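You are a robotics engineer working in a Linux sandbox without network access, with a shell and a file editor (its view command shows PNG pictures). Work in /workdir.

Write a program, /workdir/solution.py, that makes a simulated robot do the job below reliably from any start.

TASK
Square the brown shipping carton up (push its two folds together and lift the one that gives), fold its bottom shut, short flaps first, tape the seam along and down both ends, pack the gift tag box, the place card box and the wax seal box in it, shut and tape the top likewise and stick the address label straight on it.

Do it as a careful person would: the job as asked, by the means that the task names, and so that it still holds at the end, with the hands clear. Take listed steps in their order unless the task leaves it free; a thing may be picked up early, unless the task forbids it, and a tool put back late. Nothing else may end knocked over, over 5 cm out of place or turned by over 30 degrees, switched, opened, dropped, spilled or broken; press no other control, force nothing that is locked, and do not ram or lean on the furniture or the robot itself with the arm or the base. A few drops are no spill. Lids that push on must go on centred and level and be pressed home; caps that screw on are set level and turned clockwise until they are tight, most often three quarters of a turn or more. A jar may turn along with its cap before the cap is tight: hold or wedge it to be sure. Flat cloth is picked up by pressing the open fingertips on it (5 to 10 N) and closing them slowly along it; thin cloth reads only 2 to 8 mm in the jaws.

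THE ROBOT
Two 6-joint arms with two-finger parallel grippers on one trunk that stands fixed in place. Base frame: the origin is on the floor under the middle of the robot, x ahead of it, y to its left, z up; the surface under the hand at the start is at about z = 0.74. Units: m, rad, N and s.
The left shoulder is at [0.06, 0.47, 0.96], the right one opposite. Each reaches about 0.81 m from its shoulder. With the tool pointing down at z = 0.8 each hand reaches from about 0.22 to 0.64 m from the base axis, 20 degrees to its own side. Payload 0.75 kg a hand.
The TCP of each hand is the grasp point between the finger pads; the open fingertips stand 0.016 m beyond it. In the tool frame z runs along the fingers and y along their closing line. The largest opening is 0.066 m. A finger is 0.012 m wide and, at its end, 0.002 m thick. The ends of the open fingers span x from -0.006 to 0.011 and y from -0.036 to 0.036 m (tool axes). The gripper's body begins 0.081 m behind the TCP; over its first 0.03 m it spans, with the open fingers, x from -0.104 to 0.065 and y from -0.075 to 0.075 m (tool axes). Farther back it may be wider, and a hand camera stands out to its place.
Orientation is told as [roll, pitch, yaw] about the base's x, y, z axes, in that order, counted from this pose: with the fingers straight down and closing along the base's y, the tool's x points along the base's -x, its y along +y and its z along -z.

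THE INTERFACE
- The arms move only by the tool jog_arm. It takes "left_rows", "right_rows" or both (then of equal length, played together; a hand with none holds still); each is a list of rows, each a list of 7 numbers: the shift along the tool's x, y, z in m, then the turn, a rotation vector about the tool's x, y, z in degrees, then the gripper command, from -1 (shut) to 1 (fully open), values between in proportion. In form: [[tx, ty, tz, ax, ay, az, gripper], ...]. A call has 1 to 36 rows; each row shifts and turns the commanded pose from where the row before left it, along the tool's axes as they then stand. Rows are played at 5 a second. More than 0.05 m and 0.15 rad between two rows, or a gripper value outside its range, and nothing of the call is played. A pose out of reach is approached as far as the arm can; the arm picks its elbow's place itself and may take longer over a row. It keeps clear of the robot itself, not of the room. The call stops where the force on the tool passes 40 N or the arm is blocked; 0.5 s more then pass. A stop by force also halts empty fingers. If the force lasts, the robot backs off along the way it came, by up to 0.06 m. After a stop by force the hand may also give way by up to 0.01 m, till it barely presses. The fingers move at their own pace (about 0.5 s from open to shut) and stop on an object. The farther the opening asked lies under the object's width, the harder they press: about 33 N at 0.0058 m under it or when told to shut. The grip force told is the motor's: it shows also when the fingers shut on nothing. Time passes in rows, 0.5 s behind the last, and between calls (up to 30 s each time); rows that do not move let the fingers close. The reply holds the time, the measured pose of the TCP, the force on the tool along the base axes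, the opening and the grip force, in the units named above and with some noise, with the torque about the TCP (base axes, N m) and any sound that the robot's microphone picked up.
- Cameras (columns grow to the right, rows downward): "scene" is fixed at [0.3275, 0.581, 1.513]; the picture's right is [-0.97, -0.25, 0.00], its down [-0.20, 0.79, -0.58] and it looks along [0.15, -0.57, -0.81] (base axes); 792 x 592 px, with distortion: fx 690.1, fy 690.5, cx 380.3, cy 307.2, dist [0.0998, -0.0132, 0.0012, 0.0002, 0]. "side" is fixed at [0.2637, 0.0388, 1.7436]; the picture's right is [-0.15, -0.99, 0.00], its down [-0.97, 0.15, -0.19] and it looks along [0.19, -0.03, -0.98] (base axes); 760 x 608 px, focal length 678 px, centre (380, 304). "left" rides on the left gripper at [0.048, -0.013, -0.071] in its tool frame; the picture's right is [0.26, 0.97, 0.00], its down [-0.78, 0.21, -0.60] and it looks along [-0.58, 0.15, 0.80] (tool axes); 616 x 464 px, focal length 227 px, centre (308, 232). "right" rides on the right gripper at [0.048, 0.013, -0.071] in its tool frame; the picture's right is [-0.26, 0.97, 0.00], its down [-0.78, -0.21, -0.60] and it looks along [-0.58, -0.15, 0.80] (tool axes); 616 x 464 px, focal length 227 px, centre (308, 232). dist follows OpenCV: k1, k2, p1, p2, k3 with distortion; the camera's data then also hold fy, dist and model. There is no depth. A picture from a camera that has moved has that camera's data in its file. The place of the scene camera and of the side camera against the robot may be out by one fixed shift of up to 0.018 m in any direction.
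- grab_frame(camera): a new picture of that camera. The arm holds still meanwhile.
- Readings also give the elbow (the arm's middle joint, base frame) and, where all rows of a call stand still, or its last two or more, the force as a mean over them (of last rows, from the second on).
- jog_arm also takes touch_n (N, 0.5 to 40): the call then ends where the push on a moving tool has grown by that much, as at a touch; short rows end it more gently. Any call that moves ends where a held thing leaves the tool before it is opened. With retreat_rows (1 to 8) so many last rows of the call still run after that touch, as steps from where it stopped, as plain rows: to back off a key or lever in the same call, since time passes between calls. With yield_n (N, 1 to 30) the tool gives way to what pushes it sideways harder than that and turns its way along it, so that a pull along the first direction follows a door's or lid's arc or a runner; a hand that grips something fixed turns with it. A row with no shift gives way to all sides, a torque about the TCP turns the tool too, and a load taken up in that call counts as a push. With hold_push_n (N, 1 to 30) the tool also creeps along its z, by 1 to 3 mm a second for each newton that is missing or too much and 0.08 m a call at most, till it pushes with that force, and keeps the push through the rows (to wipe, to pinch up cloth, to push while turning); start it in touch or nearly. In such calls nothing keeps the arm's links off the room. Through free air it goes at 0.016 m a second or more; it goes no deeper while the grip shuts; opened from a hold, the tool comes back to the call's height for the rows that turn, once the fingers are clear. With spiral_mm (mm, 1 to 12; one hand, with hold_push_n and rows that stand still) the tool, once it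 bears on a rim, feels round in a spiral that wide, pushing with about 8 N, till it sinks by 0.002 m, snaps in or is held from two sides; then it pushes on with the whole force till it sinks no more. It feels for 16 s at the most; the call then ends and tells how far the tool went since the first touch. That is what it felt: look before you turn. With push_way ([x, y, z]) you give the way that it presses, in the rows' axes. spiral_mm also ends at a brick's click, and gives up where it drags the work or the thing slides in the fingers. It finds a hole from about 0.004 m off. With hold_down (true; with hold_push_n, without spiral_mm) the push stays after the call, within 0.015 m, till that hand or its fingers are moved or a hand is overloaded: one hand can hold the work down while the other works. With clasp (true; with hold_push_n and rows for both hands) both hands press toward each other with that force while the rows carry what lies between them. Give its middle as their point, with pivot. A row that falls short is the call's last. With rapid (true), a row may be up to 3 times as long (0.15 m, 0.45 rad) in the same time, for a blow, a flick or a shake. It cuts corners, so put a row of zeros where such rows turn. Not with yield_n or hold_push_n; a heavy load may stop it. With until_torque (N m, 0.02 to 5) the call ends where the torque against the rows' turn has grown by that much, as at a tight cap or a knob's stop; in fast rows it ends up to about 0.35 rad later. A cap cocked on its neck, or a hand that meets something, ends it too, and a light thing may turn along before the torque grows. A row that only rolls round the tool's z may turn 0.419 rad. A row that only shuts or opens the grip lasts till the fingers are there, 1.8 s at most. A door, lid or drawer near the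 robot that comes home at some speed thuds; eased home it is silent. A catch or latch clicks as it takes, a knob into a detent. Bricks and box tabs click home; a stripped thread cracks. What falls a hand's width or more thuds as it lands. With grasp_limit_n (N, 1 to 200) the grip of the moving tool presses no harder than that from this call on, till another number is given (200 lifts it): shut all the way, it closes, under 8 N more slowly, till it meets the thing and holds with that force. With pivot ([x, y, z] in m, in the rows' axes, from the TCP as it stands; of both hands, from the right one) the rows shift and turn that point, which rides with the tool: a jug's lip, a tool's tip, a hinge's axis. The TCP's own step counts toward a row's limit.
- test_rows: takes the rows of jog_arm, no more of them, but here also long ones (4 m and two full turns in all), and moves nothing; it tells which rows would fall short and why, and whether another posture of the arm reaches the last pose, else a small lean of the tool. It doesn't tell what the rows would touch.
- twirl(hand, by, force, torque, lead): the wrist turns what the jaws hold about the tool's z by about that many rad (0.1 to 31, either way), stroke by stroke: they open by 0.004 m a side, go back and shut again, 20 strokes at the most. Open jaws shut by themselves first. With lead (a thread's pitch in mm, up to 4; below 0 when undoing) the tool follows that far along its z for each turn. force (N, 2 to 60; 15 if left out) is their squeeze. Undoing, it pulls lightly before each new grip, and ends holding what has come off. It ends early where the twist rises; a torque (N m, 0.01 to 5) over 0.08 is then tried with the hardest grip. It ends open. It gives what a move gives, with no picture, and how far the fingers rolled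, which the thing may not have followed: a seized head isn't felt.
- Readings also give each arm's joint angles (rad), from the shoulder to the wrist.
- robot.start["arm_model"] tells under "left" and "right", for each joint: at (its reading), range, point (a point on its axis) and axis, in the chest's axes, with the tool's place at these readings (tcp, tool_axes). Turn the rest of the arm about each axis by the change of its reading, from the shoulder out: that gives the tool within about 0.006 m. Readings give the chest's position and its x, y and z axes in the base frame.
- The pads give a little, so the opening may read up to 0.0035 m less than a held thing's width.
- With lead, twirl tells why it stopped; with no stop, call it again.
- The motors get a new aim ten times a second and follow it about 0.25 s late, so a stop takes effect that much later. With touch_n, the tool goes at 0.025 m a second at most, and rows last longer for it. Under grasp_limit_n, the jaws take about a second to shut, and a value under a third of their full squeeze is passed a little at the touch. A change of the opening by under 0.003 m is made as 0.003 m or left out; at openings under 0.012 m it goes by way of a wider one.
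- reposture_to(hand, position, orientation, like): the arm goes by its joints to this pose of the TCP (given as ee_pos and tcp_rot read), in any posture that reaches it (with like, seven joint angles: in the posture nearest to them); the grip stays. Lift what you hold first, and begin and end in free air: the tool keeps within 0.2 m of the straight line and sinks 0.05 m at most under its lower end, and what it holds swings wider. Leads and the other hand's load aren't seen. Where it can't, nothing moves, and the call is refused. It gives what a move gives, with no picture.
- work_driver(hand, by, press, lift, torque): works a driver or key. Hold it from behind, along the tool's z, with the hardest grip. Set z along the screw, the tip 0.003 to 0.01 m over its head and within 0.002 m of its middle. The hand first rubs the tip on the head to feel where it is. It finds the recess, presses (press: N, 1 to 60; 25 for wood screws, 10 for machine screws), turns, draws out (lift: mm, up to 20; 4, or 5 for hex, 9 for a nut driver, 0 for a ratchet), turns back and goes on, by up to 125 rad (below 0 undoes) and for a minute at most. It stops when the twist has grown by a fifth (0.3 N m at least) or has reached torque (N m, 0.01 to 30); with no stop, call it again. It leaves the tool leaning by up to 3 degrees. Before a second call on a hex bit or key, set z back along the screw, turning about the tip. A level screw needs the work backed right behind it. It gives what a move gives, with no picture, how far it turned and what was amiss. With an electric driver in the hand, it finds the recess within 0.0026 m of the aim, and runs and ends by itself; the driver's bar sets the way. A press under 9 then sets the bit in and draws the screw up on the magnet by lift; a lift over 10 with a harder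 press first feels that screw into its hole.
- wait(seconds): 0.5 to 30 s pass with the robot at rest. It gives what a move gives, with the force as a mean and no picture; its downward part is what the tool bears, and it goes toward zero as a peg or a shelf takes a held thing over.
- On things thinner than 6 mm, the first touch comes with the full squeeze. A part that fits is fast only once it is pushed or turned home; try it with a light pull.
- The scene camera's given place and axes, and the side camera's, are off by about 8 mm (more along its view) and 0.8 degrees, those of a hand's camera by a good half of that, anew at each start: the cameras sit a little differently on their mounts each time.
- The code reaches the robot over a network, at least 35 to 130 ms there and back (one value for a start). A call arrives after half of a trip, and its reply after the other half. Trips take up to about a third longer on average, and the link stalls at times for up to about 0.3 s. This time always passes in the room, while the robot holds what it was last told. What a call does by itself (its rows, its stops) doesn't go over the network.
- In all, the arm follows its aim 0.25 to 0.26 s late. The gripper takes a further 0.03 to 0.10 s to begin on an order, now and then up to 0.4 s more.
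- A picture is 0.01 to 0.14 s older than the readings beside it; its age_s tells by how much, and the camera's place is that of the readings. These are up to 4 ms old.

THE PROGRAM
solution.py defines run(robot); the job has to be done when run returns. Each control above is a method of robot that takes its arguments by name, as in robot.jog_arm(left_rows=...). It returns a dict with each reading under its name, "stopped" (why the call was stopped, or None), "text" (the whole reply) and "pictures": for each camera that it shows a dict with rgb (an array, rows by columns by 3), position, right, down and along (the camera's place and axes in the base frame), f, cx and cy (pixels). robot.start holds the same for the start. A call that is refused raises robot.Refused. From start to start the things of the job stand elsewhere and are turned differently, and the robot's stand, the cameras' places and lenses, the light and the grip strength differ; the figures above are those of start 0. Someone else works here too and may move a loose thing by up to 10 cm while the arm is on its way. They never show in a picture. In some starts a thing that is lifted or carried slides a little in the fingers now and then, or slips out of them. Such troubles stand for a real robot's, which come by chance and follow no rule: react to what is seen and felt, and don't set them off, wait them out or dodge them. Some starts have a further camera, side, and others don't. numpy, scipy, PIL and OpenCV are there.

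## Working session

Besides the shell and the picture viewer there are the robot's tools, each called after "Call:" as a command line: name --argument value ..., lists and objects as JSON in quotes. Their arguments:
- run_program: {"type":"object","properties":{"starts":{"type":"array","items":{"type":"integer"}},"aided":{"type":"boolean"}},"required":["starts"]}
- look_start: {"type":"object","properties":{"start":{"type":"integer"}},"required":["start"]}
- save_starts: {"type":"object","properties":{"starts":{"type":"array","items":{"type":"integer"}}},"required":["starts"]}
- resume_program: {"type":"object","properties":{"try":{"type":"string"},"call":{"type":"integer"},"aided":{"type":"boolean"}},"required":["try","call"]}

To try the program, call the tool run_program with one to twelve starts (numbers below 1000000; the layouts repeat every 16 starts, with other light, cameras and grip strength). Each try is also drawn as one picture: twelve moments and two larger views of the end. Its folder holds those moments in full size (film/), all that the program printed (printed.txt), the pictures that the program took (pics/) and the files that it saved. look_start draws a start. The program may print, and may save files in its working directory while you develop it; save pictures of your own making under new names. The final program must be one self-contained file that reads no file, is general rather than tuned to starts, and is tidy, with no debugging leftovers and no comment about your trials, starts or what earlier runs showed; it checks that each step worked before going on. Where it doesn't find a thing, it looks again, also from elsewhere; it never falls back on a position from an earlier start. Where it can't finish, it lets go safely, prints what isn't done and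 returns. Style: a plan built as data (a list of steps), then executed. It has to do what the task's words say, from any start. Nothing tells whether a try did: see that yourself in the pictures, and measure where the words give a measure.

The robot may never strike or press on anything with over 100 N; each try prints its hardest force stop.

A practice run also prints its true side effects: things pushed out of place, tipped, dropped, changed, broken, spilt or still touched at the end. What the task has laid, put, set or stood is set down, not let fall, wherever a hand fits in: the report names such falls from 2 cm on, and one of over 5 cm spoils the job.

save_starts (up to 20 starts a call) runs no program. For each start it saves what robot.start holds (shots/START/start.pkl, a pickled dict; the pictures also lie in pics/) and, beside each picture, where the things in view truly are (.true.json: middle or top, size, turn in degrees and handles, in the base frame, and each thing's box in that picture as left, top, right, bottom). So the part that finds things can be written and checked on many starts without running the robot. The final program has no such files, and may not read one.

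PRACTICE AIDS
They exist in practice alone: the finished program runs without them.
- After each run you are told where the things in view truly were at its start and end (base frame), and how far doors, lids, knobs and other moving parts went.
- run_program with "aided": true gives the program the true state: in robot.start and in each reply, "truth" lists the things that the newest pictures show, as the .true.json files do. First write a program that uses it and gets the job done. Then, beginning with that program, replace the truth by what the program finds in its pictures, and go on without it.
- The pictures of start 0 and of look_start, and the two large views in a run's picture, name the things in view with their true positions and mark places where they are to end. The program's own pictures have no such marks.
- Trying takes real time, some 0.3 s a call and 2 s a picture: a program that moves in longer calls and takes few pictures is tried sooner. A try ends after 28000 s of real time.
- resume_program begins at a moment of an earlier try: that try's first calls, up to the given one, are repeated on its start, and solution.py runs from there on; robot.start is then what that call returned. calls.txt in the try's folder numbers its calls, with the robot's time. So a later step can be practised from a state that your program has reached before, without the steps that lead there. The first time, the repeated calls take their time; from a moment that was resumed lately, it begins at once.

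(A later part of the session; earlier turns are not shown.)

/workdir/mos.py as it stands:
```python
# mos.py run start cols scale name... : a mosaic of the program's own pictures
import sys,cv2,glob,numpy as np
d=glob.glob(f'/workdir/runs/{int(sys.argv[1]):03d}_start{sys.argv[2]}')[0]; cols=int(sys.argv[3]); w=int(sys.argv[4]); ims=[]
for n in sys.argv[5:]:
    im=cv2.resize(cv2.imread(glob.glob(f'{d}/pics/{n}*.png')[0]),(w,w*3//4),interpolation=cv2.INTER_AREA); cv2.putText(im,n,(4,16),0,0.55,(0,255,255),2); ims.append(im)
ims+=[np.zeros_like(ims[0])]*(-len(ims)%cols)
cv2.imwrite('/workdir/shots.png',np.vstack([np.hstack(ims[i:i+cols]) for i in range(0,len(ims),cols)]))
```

View /workdir/shots.png

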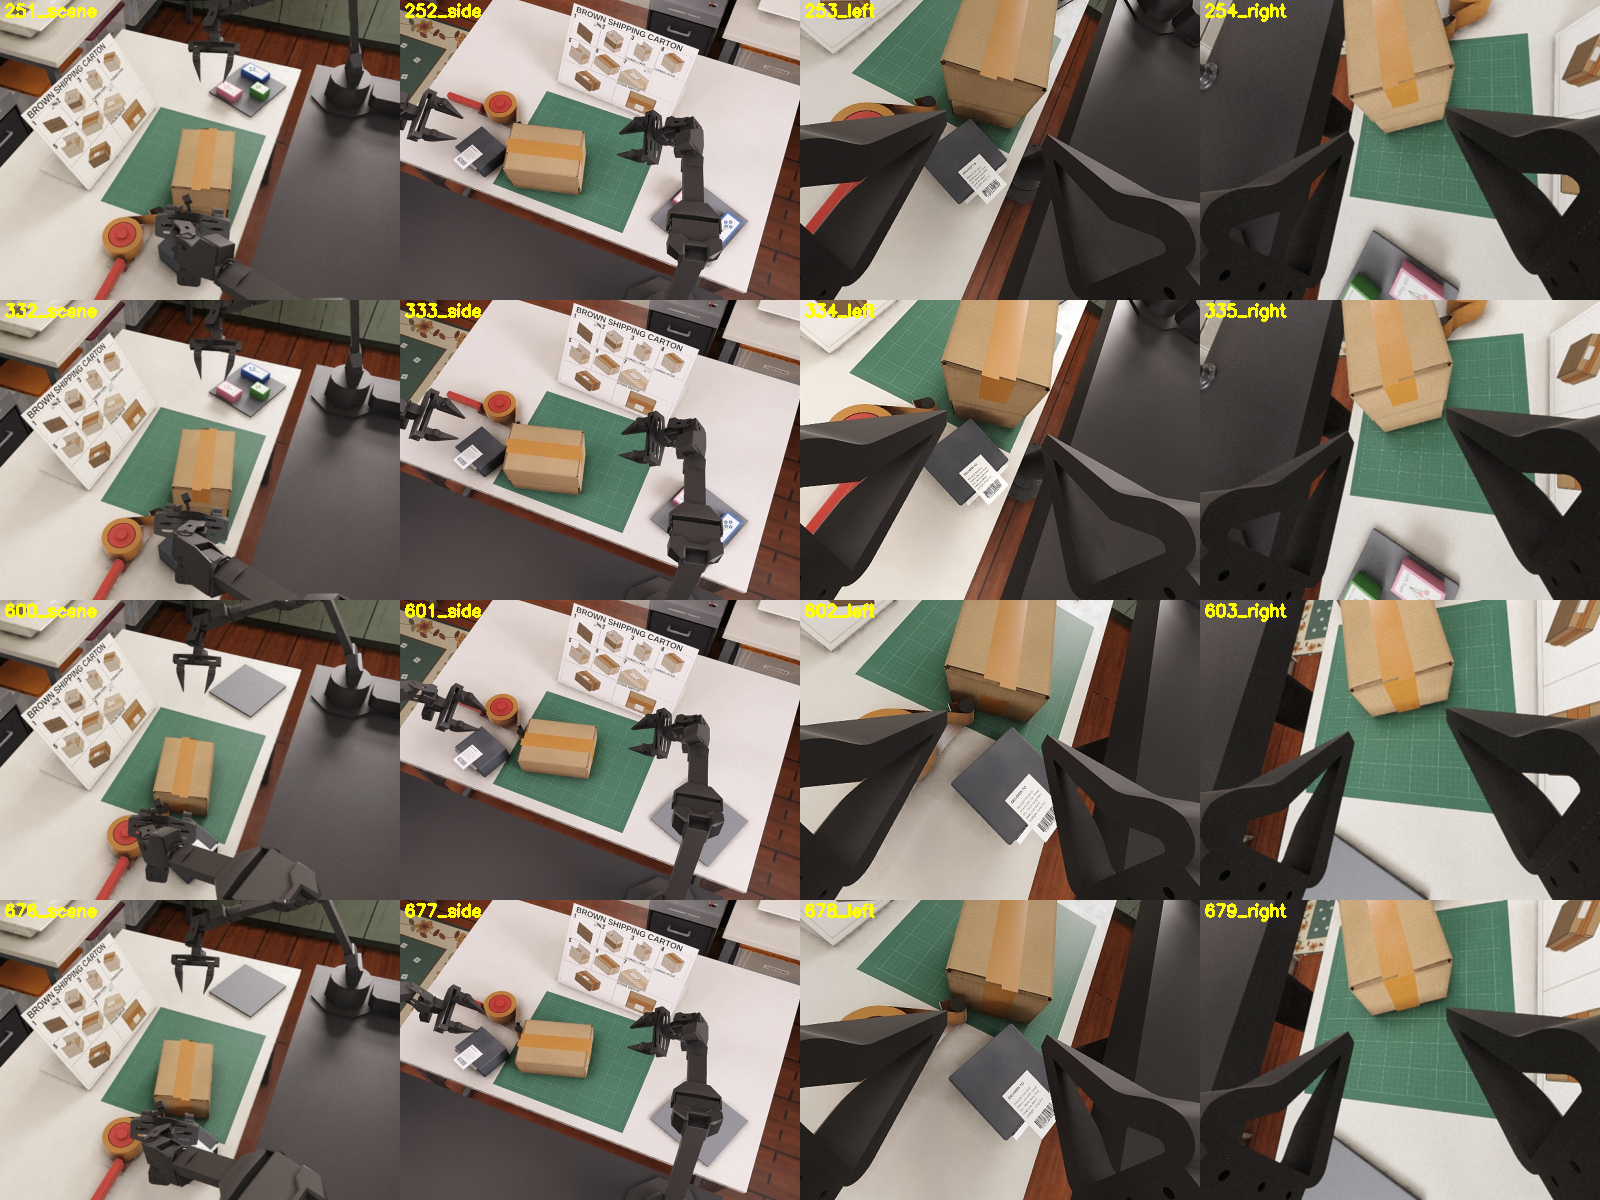

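```bash
cd /workdir && cat > pe.py <<'EOF'
# pe.py run start... : the look at the tape after each pass (the four pictures that follow a check of the gun's hold with no taping behind it)
import sys,glob,re,os
def peers(run,start):
    d=glob.glob(f'/workdir/runs/{int(run):03d}_start{start}')[0]
    names=sorted(os.path.basename(p)[:-4] for p in glob.glob(d+'/pics/*.png'))
    groups=[]
    for n in names:
        k,c=n.split('_')[:2]; k=int(k)
        if groups and k-groups[-1][-1][0]==1 and c not in [x[1] for x in groups[-1]] and c!='scene': groups[-1].append((k,c))
        else: groups.append([(k,c)])
    return d,groups
if __name__=='__main__':
    d,groups=peers(sys.argv[1],sys.argv[2])
    for g in groups: print(g[0][0],'+'.join(c[:2] for _,c in g),end=' | ')
EOF
python3 pe.py 101 206; echo; echo; python3 pe.py 101 208; echo; cat src/z_dev.py
```

```text
0 le | 0 ri | 0 sc | 0 si | 3 sc+si | 6 le | 8 le | 11 le | 13 le | 16 le | 19 ri | 22 ri | 24 ri | 26 ri | 29 ri | 31 sc+si | 34 le+ri | 40 sc+si+le+ri | 51 sc+si+le+ri | 62 sc+si+le+ri | 72 sc+si+le+ri | 87 sc+si+le+ri | 95 sc+si+le+ri | 108 sc+si+le+ri | 116 sc+si+le+ri | 127 sc+si+le+ri | 134 sc+si+le+ri | 143 sc+si+le+ri | 150 sc+si+le+ri | 184 sc+si+le+ri | 191 sc+si+le+ri | 204 sc+si+le+ri | 209 sc+si+le+ri | 216 sc+si+le+ri | 227 sc+si+ri | 234 sc+si+le+ri | 239 sc+si+le+ri | 265 sc+si+ri | 279 sc+si+le+ri | 284 sc+si+le+ri | 289 sc+si+le+ri | 296 sc+si+le+ri | 306 sc+si+ri | 313 sc+si+le+ri | 318 sc+si+le+ri | 341 sc+si+ri | 354 sc+si+le+ri | 364 sc+si+le+ri | 376 sc+si+le+ri | 383 sc+si+le+ri | 393 sc+si+le+ri | 398 sc+si+le+ri | 405 sc+si+le+ri | 414 sc+si+ri | 420 sc+si+le+ri | 429 ri | 432 sc+si+le+ri | 439 sc+si+le+ri | 448 sc+si+ri | 454 sc+si+le+ri | 463 ri | 466 sc+si+le+ri | 473 sc+si+le+ri | 482 sc+si+ri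 | 488 sc+si+le+ri | 497 ri | 504 sc+si+le+ri | 514 sc+si+le+ri | 521 sc+si+le+ri | 553 sc+si+le+ri | 560 sc+si+le+ri | 570 sc+si+ri | 577 sc+si+le+ri | 582 sc+si+le+ri | 609 sc+si+ri | 622 sc+si+le+ri | 627 sc+si+le+ri | 632 sc+si+le+ri | 639 sc+si+le+ri | 649 sc+si+ri | 656 sc+si+le+ri | 661 sc+si+le+ri | 668 sc+si+le+ri | 673 sc+si+ri | 680 sc+si+le+ri | 685 sc+si+le+ri | 706 sc+si+ri | 719 sc+si+le+ri | 724 sc+si+le+ri | 733 sc+si+le+ri | 744 sc+si+le | 752 sc+si+le+ri | 765 sc+si+le+ri | 

0 le | 0 ri | 0 sc | 0 si | 3 sc+si | 6 le | 8 le | 11 le | 13 le | 16 le | 19 ri | 22 ri | 24 ri | 27 ri | 29 ri | 31 sc+si | 34 le+ri | 40 sc+si+le+ri | 49 sc+si+le+ri | 57 sc+si+le+ri | 68 sc+si+le+ri | 79 sc+si+le+ri | 87 sc+si+le+ri | 100 sc+si+le+ri | 108 sc+si+le+ri | 119 sc+si+le+ri | 126 sc+si+le+ri | 135 sc+si+le+ri | 142 sc+si+le+ri | 176 sc+si+le+ri | 183 sc+si+le+ri | 194 sc+si+ri | 201 sc+si+le+ri | 206 sc+si+le+ri | 231 sc+si+ri | 245 sc+si+le+ri | 255 sc+si+le+ri | 268 sc+si+le+ri | 275 sc+si+le+ri | 285 sc+si+le+ri | 292 sc+si+le+ri | 301 sc+si+ri | 307 sc+si+le+ri | 316 ri | 321 sc+si+le+ri | 330 sc+si+ri | 336 sc+si+le+ri | 345 ri | 350 sc+si+le+ri | 359 sc+si+ri | 365 sc+si+le+ri | 374 ri | 381 sc+si+le+ri | 391 sc+si+le+ri | 398 sc+si+le+ri | 431 sc+si+le+ri | 438 sc+si+le+ri | 448 sc+si+ri | 455 sc+si+le+ri | 460 sc+si+le+ri | 482 sc+si+ri | 495 sc+si+le+ri | 500 sc+si+le+ri | 505 sc+si+le+ri | 512 sc+si+le+ri | 522 sc+si+ri | 529 sc+si+le+ri | 534 sc+si+le+ri | 555 sc+si+ri | 570 sc+si+le+ri | 577 sc+si+le+ri | 584 sc+si+le+ri | 595 sc+si+le | 603 sc+si+le+ri | 618 sc+si+le+ri | 
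# ---- dev harness
import os, sys, pickle, time
np.set_printoptions(precision=4, suppress=True, linewidth=200)
LOG=[]; TRUTH={}; NCALL=[0]
def short(n): return n.replace('brown shipping carton','C').replace(' ','_')
class Spy:
    def __init__(s,robot): s._r=robot; s.start=robot.start; s.Refused=robot.Refused; s.rig=None; s.note(robot.start)
    def note(s,rep):
        for t in rep.get('truth',[]): TRUTH[short(t['name'])]=dict(t,call=NCALL[0])
    def __getattr__(s,name):
        def f(**kw):
            rep=getattr(s._r,name)(**kw); NCALL[0]+=1; s.note(rep)
            if rep['stopped']: print(f'[{NCALL[0]}] STOP',rep['stopped'][:110])
            extra=[l for l in rep['text'].split('\n') if not l.startswith(('stops so far','t:','left_','right_','chest','left joints','right joints','stopped','taken'))]
            if extra: print(f'[{NCALL[0]}]   >>',extra)
            LOG.append(dict(n=NCALL[0],name=name,state=state(s.rig) if s.rig else None,kw={k:v for k,v in kw.items() if not k.endswith('_rows')},hands=[k[:-5] for k in kw if k.endswith('_rows')],
                rep={k:v for k,v in rep.items() if k!='pictures'},
                cams={k:{a:b for a,b in c.items() if a!='rgb'} for k,c in rep.get('pictures',{}).items()},
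                arms={h:dict(aim=a.aim.copy(),trend=a.trend.copy(),bias=a.bias.copy(),cmd=(a.command.p,a.command.R),err=a.error.copy(),load=a.load,push=a.push.copy()) for h,a in s.rig.arms.items()} if s.rig else None))
            for k,c in rep.get('pictures',{}).items():
                os.makedirs('im',exist_ok=True); cv2.imwrite(f'im/{NCALL[0]:03d}_{k}.png',np.asarray(c['rgb'])[...,::-1])
            return rep
        return f
def plain(o):
    if isinstance(o,Arm): return {'@':'ArmRef','hand':o.hand}
    if type(o).__name__ in globals() and hasattr(o,'__dict__'): return {'@':type(o).__name__,**{k:plain(v) for k,v in o.__dict__.items()}}
    if isinstance(o,dict): return {k:plain(v) for k,v in o.items()}
    if isinstance(o,(list,tuple)): return type(o)(plain(v) for v in o)
    return o
def unplain(o,rig=None):
    if isinstance(o,dict):
        if o.get('@')=='ArmRef': return rig.arms[o['hand']]
        if '@' in o:
            x=object.__new__(globals()[o['@']]); x.__dict__.update({k:unplain(v,rig) for k,v in o.items() if k!='@'}); return x
        return {k:unplain(v,rig) for k,v in o.items()}
    if isinstance(o,(list,tuple)): return type(o)(unplain(v,rig) for v in o)
    return o
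def state(rig):
    return pickle.loads(pickle.dumps(dict(n=NCALL[0],truth=TRUTH,arms={h:plain(a.__dict__) for h,a in rig.arms.items()},rig=plain({k:v for k,v in rig.__dict__.items() if k not in('robot','reply','arms','left','right')}))))
def checkpoint(rig,name):
    pickle.dump(state(rig),open(f'ck_{name}.pkl','wb')); print(f'== checkpoint {name} call {NCALL[0]} t={rig.reply.get("t")}')
def restore(robot,path):
    if isinstance(path,tuple):
        import glob
        d=glob.glob(f'/workdir/runs/{path[0]:03d}_'+(f'start{path[2]}' if len(path)>2 else '*'))[0]; e=[e for e in pickle.load(open(d+'/log.pkl','rb')) if e['n']==path[1]][0]
        st=e.get('state')
        if st is None:
            st=pickle.load(open(sorted(glob.glob(d+'/ck_*.pkl'))[0],'rb')); st['n']=e['n']
            for h,a in e['arms'].items(): st['arms'][h].update(aim=a['aim'],trend=a['trend'],bias=a['bias'],command=plain(Pose(*a['cmd'])),push=a['push'],load=a['load'])
    else: st=pickle.load(open(path,'rb'))
    rig=object.__new__(Cell); rig.things={}; rig.homes={}; rig.doubted=set(); rig.taped=set(); rig.robot=robot; rig.arms={}; rig.reply=robot.start if robot else {}
    for h,d in st['arms'].items():
        a=object.__new__(Arm); a.point=TIP; a.held=[]; a.adrift=a.pinching=False; a.carried=a.taken=None; a.hold=Pose(); a.__dict__.update(unplain(d)); rig.arms[h]=a
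    rig.left,rig.right=rig.arms['left'],rig.arms['right']; rig.__dict__.update(unplain(st['rig'],rig)); rig.taped=list(rig.taped); NCALL[0]=st['n']; TRUTH.update(st['truth'])
    if robot and 'left_ee_pos' in robot.start and robot.start.get('t'):
        for a in rig.arms.values(): a.read(robot.start)
    return rig
def say(rig,tag,*arms):
    for a in arms or rig.arms.values():
        p,g=a.pose,a.goal
        print(f"[{NCALL[0]} t={rig.reply['t']}] {tag} {a.hand[0]} tip{np.round(p(TIP),3)} e{np.round((p(TIP)-g(TIP))*1e3,1)} r{np.round(deg(rotvec(p.R@g.R.T)),1)} F{a.force} gap{a.opening}")
def tcarton(tag=''):
    c=TRUTH.get('C_inside'); n=max(v['call'] for v in TRUTH.values())
    print('   ',tag,c['top'],c['yaw'],' '.join(f"{k[2:].replace('_flap','').replace('_bottom','B').replace('_top','T').replace('_wall','W')}={v['now']:.0f}" for k,v in sorted(TRUTH.items()) if 'now' in v and v['call']>=n-1))
def draw(view,blocks,col=(255,0,0),k=1,im=None):
    if im is None: im=cv2.resize(view.rgb[...,::-1],None,fx=k,fy=k,interpolation=cv2.INTER_CUBIC)
    for pose,half in blocks:
        P=pose(CORNERS*half)
        if view.depth(P).min()<0.005: continue
        uv=np.int32(((view.project(P)+0.5)*k-0.5)*16)
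        for i in range(8):
            for j in range(i):
                if np.sum(CORNERS[i]!=CORNERS[j])==1: cv2.line(im,tuple(uv[i]),tuple(uv[j]),col,1,cv2.LINE_AA,4)
    return im
def crop(view,im,centre,size,k=1,out=480):
    uv=(view.project(centre)+0.5)*k; r=size/2*view.f[0]/view.depth(centre)*k
    M=np.array([[out/2/r,0,out/2-uv[0]*out/2/r],[0,out/2/r,out/2-uv[1]*out/2/r]])
    return cv2.warpAffine(im,M,(out,out),flags=cv2.INTER_CUBIC)
def snap(rig,*names):
    return [rig.look(n) for n in names or rig.fixed]
def runplan(cell,first=0,last=99,tries=2):
    for k,(text,step,*args) in enumerate(PLAN):
        if not first<=k<=last: continue
        print(f'--- {k} {text} [call {NCALL[0]} t={cell.reply.get("t")}]'); pickle.dump(state(cell),open(f'ck_{k}.pkl','wb'))
        for n in range(tries):
            try: step(cell,*args); break
            except (Trouble,cell.robot.Refused) as e:
                import traceback; print(f'[{NCALL[0]}] TROUBLE {e} @'+'<'.join(f'{f.name}:{f.lineno}' for f in traceback.extract_tb(sys.exc_info()[2])[:0:-1][:4]))
                if n==tries-1: return False
                with suppress(Trouble,cell.robot.Refused): cell.recover()
    print(f'--- end [call {NCALL[0]} t={cell.reply.get("t")}]'); pickle.dump(state(cell),open(f'ck_end.pkl','wb'))
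    if last>=99: leave(cell)
    return True
def brief(t): return cs(t) if isinstance(t,Carton) else f'{t.name} {np.round(t.pose.p,4)} {deg(t.x[2]):.1f}'
def logged(owner,name,f):
    g=getattr(owner,name) if owner else globals()[name]
    def h(*a,**k):
        r=g(*a,**k); print(f'[{NCALL[0]}]   {name}',f(r,*a)); return r
    setattr(owner,name,h) if owner else globals().__setitem__(name,h)
def trace_on():
    g=Thing.fitted; last=[0]
    def fit(*a,**k): r=g(*a,**k); last[0]=r[1]; (a[0].name=='label') and print(f'[{NCALL[0]}]   label',np.round((a[0].pose.inv()@r[0].pose).p*1e3),round(deg(a[0].pose.gap(r[0].pose)[1]),1),round(r[1],2)); return r
    Thing.fitted=fit
    logged(Cell,'spot',lambda r,c,v,g,*a: f'{brief(r[0])} s={r[1]:.2f} d={np.round((r[0].x[:2]-g[0].x[:2])*1e3)}')
    logged(Cell,'check_hold',lambda r,c,a: f'{np.round(a.hold.p,4)} {np.round(deg(rotvec(a.hold.R@(GUN_HOLD if a.carried=="tape gun" else box_hold(a.carried)).R.T)),1)} gap {a.opening} s={last[0]:.2f}')
    logged(None,'best_site',lambda r,*a: f'{np.round(r[0].x[:2],3)} {deg(r[0].x[2]):.0f} gain {r[1]:.1f}')
    logged(None,'tape_shares',lambda r,*a: f'{np.round(r,2)} tails {tails(*a)}'); logged(None,"seen_inside",lambda r,*a: r)
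    logged(None,'gun_legs',lambda r,*a: f'askew {r[1]:.1f}')
def run(robot):
    sys.stdout=open('out.txt','w',buffering=1)
    spy=Spy(robot)
    rig=restore(spy,RESUME) if RESUME else Cell(spy)
    spy.rig=rig
    try: main(rig)
    except Exception as e:
        import traceback; traceback.print_exc(file=sys.stdout)
    finally: pickle.dump(LOG,open('log.pkl','wb'))
RESUME=None
def ortho(view,origin,a,b,ra,rb,k=3000,grid=0.01):
    A=np.arange(ra[0],ra[1],1/k); B=np.arange(rb[1],rb[0],-1/k)
    P=origin+A[None,:,None]*a+B[:,None,None]*b
    uv=view.project(P).astype(np.float32); im=cv2.remap(np.ascontiguousarray(view.rgb[...,::-1]),uv[...,0],uv[...,1],cv2.INTER_CUBIC)
    if grid:
        ov=im.copy()
        for t in np.arange(np.ceil(ra[0]/grid),ra[1]/grid):
            x=int((t*grid-ra[0])*k); cv2.line(ov,(x,0),(x,im.shape[0]),(255,0,0) if t%5 else (0,0,255),1)
            if t%2==0: cv2.putText(im,f'{t*grid*1000:.0f}',(x-12,12),0,0.4,(0,0,255)); cv2.putText(ov,f'{t*grid*1000:.0f}',(x-12,12),0,0.4,(0,0,255))
        for t in np.arange(np.ceil(rb[0]/grid),rb[1]/grid):
            y=int((rb[1]-t*grid)*k); cv2.line(ov,(0,y),(im.shape[1],y),(255,0,0) if t%5 else (0,0,255),1)
            if t%2==0: cv2.putText(im,f'{t*grid*1000:.0f}',(0,y+4),0,0.4,(0,0,255)); cv2.putText(ov,f'{t*grid*1000:.0f}',(0,y+4),0,0.4,(0,0,255))
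        im=cv2.addWeighted(im,0.7,ov,0.3,0)
    return im

SHOTS=[]
def shot(rig,name,centre,size=0.2,tag='',out=380,flip=False):
    v=rig.look(name); im=crop(v,np.ascontiguousarray(v.rgb[...,::-1]),np.asarray(centre,float),size,1,out)
    if flip: im=np.ascontiguousarray(im[::-1,::-1])
    cv2.putText(im,f'{NCALL[0]} {tag}',(4,16),0,0.5,(0,0,255),2); SHOTS.append(im)
    S=SHOTS+[np.zeros_like(im)]*(-len(SHOTS)%4); cv2.imwrite('shots.png',np.vstack([np.hstack(S[i:i+4]) for i in range(0,len(S),4)])); return v
def lying(x): return level(x)+CARD*EZ
def tilt(d,t): return d*np.sin(rad(t))-EZ*np.cos(rad(t))
def show(views,blocks,centre,size=0.45,tag='',out=380):
    for v in views:
        im=crop(v,draw(v,blocks,k=2),np.asarray(centre,float),size,2,out)
        cv2.putText(im,f'{NCALL[0]} {tag}',(4,16),0,0.5,(0,0,255),2); SHOTS.append(im)
    S=SHOTS+[np.zeros_like(im)]*(-len(SHOTS)%4); cv2.imwrite('shots.png',np.vstack([np.hstack(S[i:i+4]) for i in range(0,len(S),4)]))
def cs(c): return f'{c.stance} {np.round(c.x[:2],4)} {np.round(deg(c.x[2:]),1)}'
def keep(views,name): pickle.dump([plain({k:v for k,v in dict(name=w.name,rgb=w.rgb,f=w.f,c=w.c,dist=w.dist,pose=w.pose,white=w.white).items()}) for w in views],open(f'views_{name}.pkl','wb'))
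def kept(path):
    out=[]
    for d in unplain(pickle.load(open(path,'rb'))): out.append(View(d['name'],dict(rgb=d['rgb'],f=d['f'][0],fy=d['f'][1],cx=d['c'][0],cy=d['c'][1],dist=d['dist']),d['pose'],d['white']))
    return out

def gun_err(cell,tag,c=None,off=vec(0.0055,-0.003,0)):
    g=TRUTH['red_tape_gun']; L=cell.left; P=L.pose@GUN_HOLD.inv(); c=c or cell.carton
    h=vec(*g['handles'][0])-g['centre']; a=lambda v: deg(np.arctan2(v[2],-v@c.u)); d=a(h)-a(P.R@vec(-0.0934,-0.0173,0))
    roller=vec(*g['centre'])+off+P.R@rot(-rad(d)*EZ)@vec(0.1375,-0.0505,0); loc=lambda p: np.round(c.level.R.T@(p-c.top)*1e3).astype(int)
    print(f'[{NCALL[0]}] {tag} lean',round(a(-P.R[:,0])),'+',round(d,1),'roller',loc(P(ROLLER)),loc(roller),'skew',round(g['yaw']-deg(c.x[2])),'F',np.round(c.level.R.T@L.force),'gap',L.opening,'C',TRUTH['C']['centre'][:2],TRUTH['C']['yaw'])
def qs(q): return np.round(deg(q)).astype(int)
def tails(carton,views):
    out=[]
    for k in (1,-1):
        F=[v for v in views if unit(v.pose.p-carton.top-k*END*carton.u)@(k*carton.u)>0.25]
        out.append(max([sum(agreement([v],is_tape,np.array([carton.top+k*END*carton.u-d*EZ for d in np.arange(0.005,0.08,0.01)]))>0.5)*10 for v in F],default=-1))
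    return [int(x) for x in out]
def replay(run,start,last,count=4):
    """The cell and its views as they were at the picture calls that end with call `last`."""
    d=f'/workdir/runs/{run:03d}_start{start}'; L={e['n']:e for e in pickle.load(open(d+'/log.pkl','rb'))}; cell=restore(None,(run,last,start))
    class R:
        def grab_frame(s,camera):
            n=max(n for n in L if n<=last and L[n]['name']=='grab_frame' and camera in L[n]['cams'])
            return dict(pictures={camera:dict(L[n]['cams'][camera],rgb=cv2.imread(f'{d}/im/{n:03d}_{camera}.png')[...,::-1].copy())})
    cell.robot=R(); return cell
```

```bash
cd /workdir && python3 - <<'EOF'
import cv2,glob,numpy as np
L=[(206,n) for n in '191_side 193_left 204_side 206_left 279_scene 280_side 281_left 282_right 354_scene 355_side 356_left 357_right 622_scene 623_side 624_left 625_right'.split()]
L+=[(206,n) for n in '668_scene 669_side 721_left 722_right'.split()]+[(208,n) for n in '497_left 498_right 572_left 573_right'.split()]
ims=[]
for s,n in L:
    im=cv2.resize(cv2.imread(f'runs/101_start{s}/pics/{n}.png') if glob.glob(f'runs/101_start{s}/pics/{n}.png') else np.zeros((30,40,3),np.uint8),(400,300),interpolation=cv2.INTER_AREA); cv2.putText(im,f'{s} {n}',(4,16),0,0.55,(0,255,255),2); ims.append(im)
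cv2.imwrite('shots.png',np.vstack([np.hstack(ims[i:i+4]) for i in range(0,len(ims),4)]))
EOF
```

```text
(no output)
```

View /workdir/shots.png

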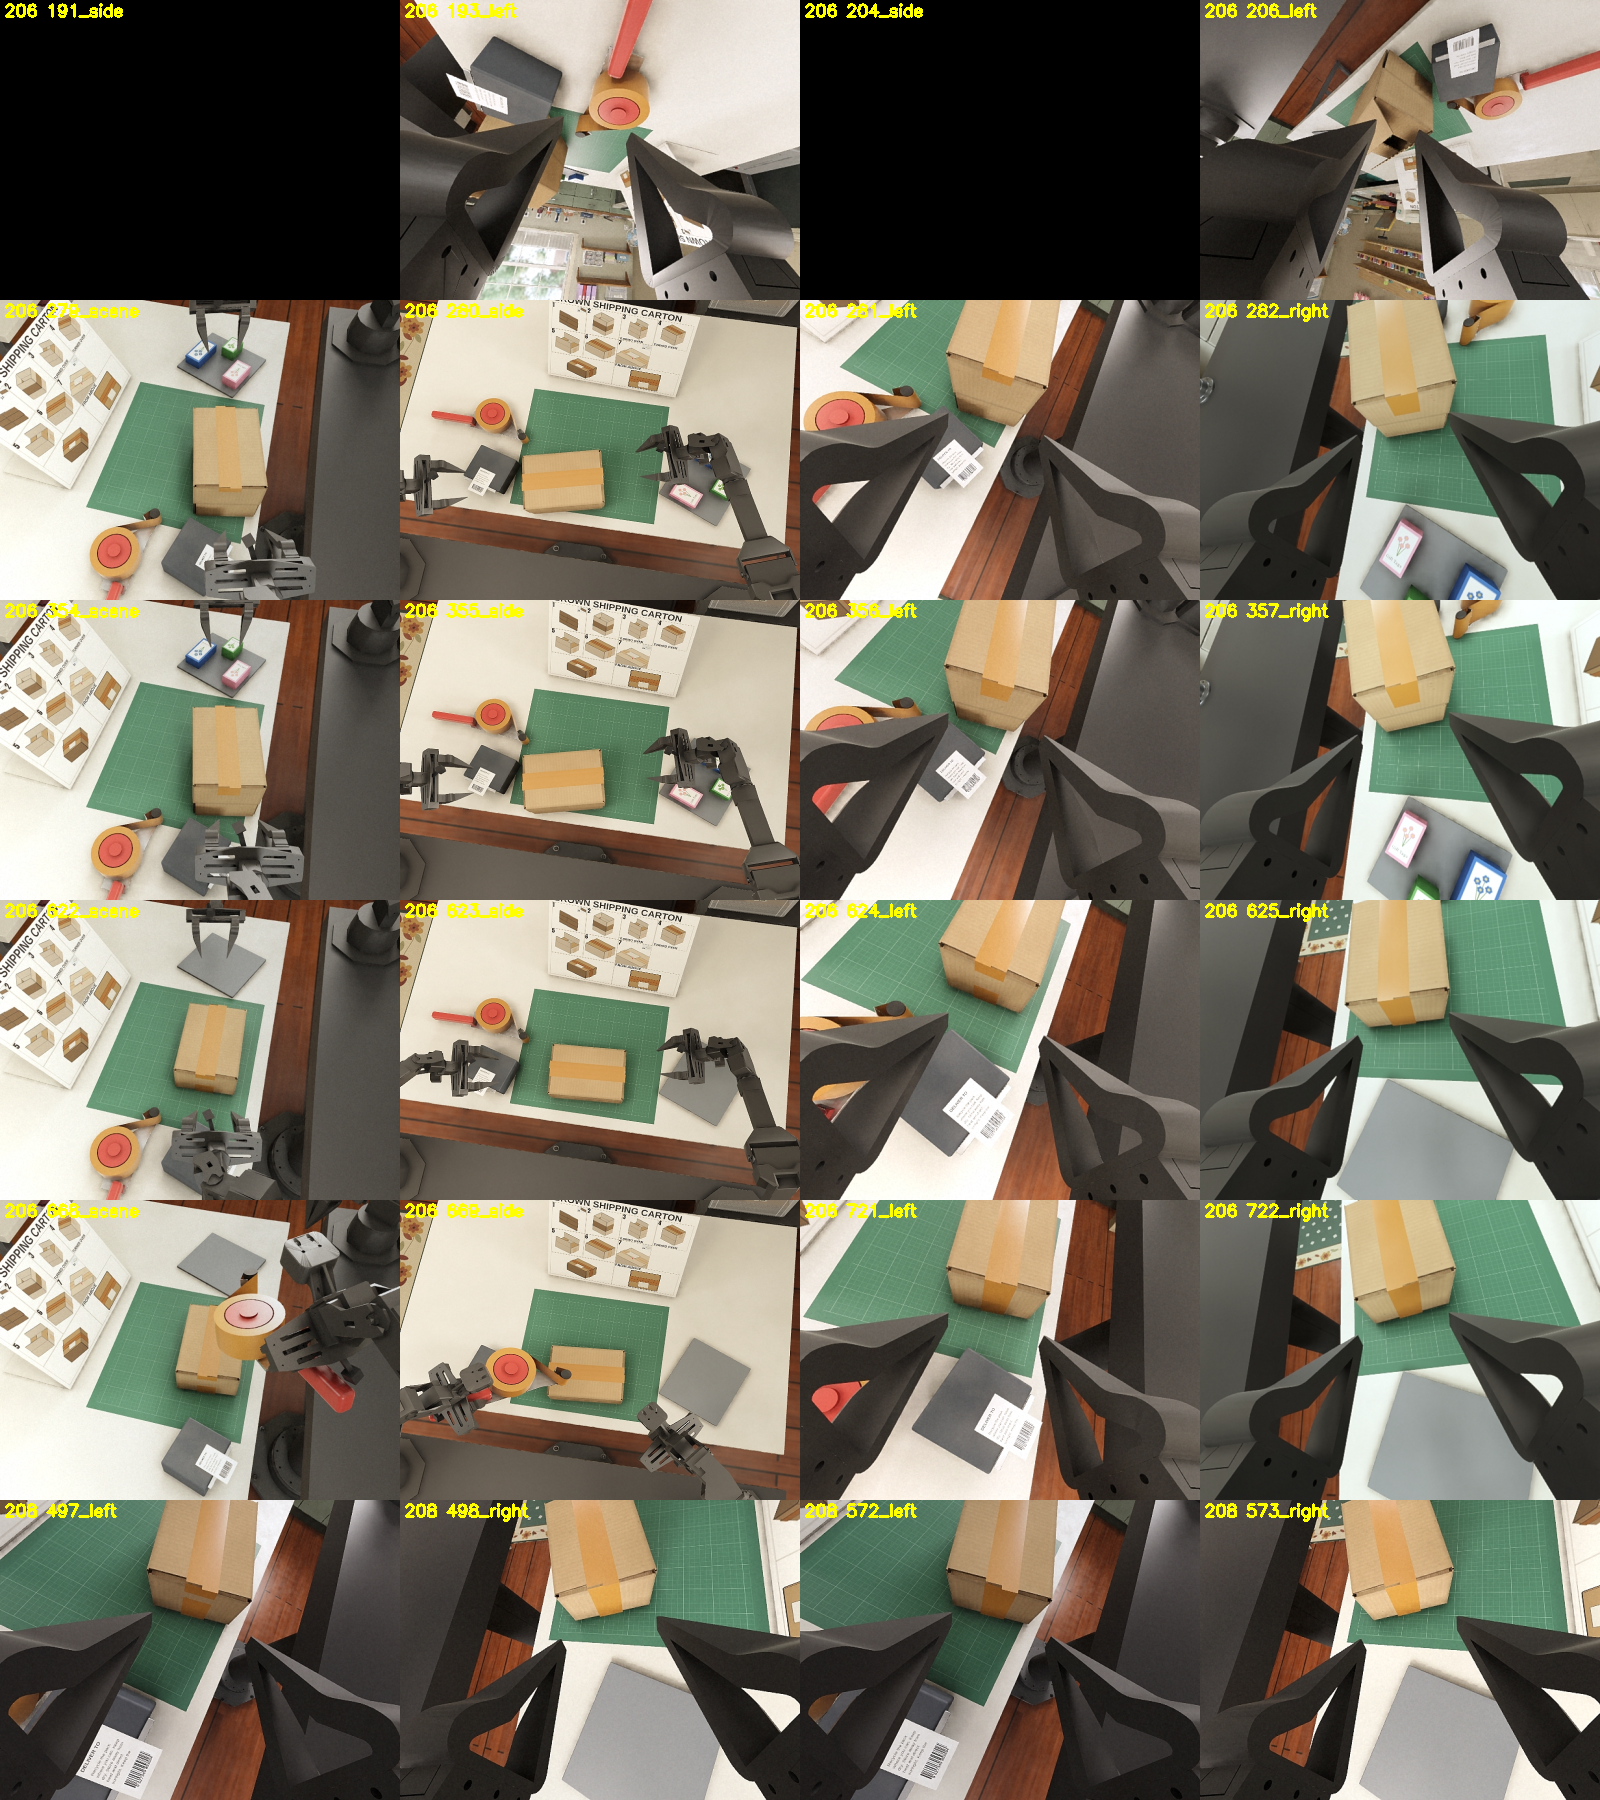

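```bash
cd /workdir && python3 pe.py 101 204 | tr '|' '\n' | awk '$1>370 && $1<440' | tr '\n' '|'; python3 mos.py 101 204 4 440 384_right 391_right 397_right 401_right 407_right 413_right 406_side 405_scene 419_right 418_side 417_scene 420_right 2>&1 | tail -1; sed -n 370,425p runs/101_start204/calls.txt | tr '\n' ';'
```

```text
 373 sc+si+le+ri | 382 sc+si+ri | 388 sc+si+le+ri | 394 sc+si+le+ri | 398 sc+si+ri | 404 sc+si+le+ri | 413 ri | 420 sc+si+le+ri | 430 sc+si+le+ri | 437 sc+si+le+ri |IndexError: list index out of range
370 531.7 s grab_frame;371 531.9 s grab_frame;372 532.0 s grab_frame;373 534.8 s jog_arm;374 535.8 s jog_arm;375 536.6 s jog_arm;376 536.7 s grab_frame;377 536.9 s grab_frame;378 537.1 s grab_frame;379 537.2 s grab_frame;380 539.3 s jog_arm;381 540.1 s jog_arm;382 542.5 s jog_arm;383 544.2 s jog_arm;384 545.6 s jog_arm;385 545.8 s grab_frame;386 548.4 s jog_arm;387 551.3 s jog_arm;388 552.5 s reposture_to;389 554.5 s jog_arm;390 555.5 s jog_arm;391 556.4 s jog_arm;392 556.5 s grab_frame;393 556.6 s grab_frame;394 556.8 s grab_frame;395 556.9 s grab_frame;396 559.9 s jog_arm;397 563.5 s wait;398 565.3 s jog_arm;399 567.6 s jog_arm;400 568.7 s reposture_to;401 571.4 s jog_arm;402 571.5 s grab_frame;403 571.6 s grab_frame;404 571.8 s grab_frame;405 571.9 s grab_frame;406 578.8 s jog_arm;407 579.8 s jog_arm;408 580.8 s jog_arm;409 580.9 s grab_frame;410 581.1 s grab_frame;411 581.2 s grab_frame;412 581.4 s grab_frame;413 583.4 s jog_arm;414 586.1 s jog_arm;415 588.0 s jog_arm;416 591.0 s jog_arm;417 591.9 s jog_arm;418 592.8 s jog_arm;419 594.0 s jog_arm;420 595.3 s jog_arm;421 600.7 s jog_arm;422 603.1 s jog_arm;423 606.2 s jog_arm;424 607.3 s reposture_to;425 610.0 s jog_arm;
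```

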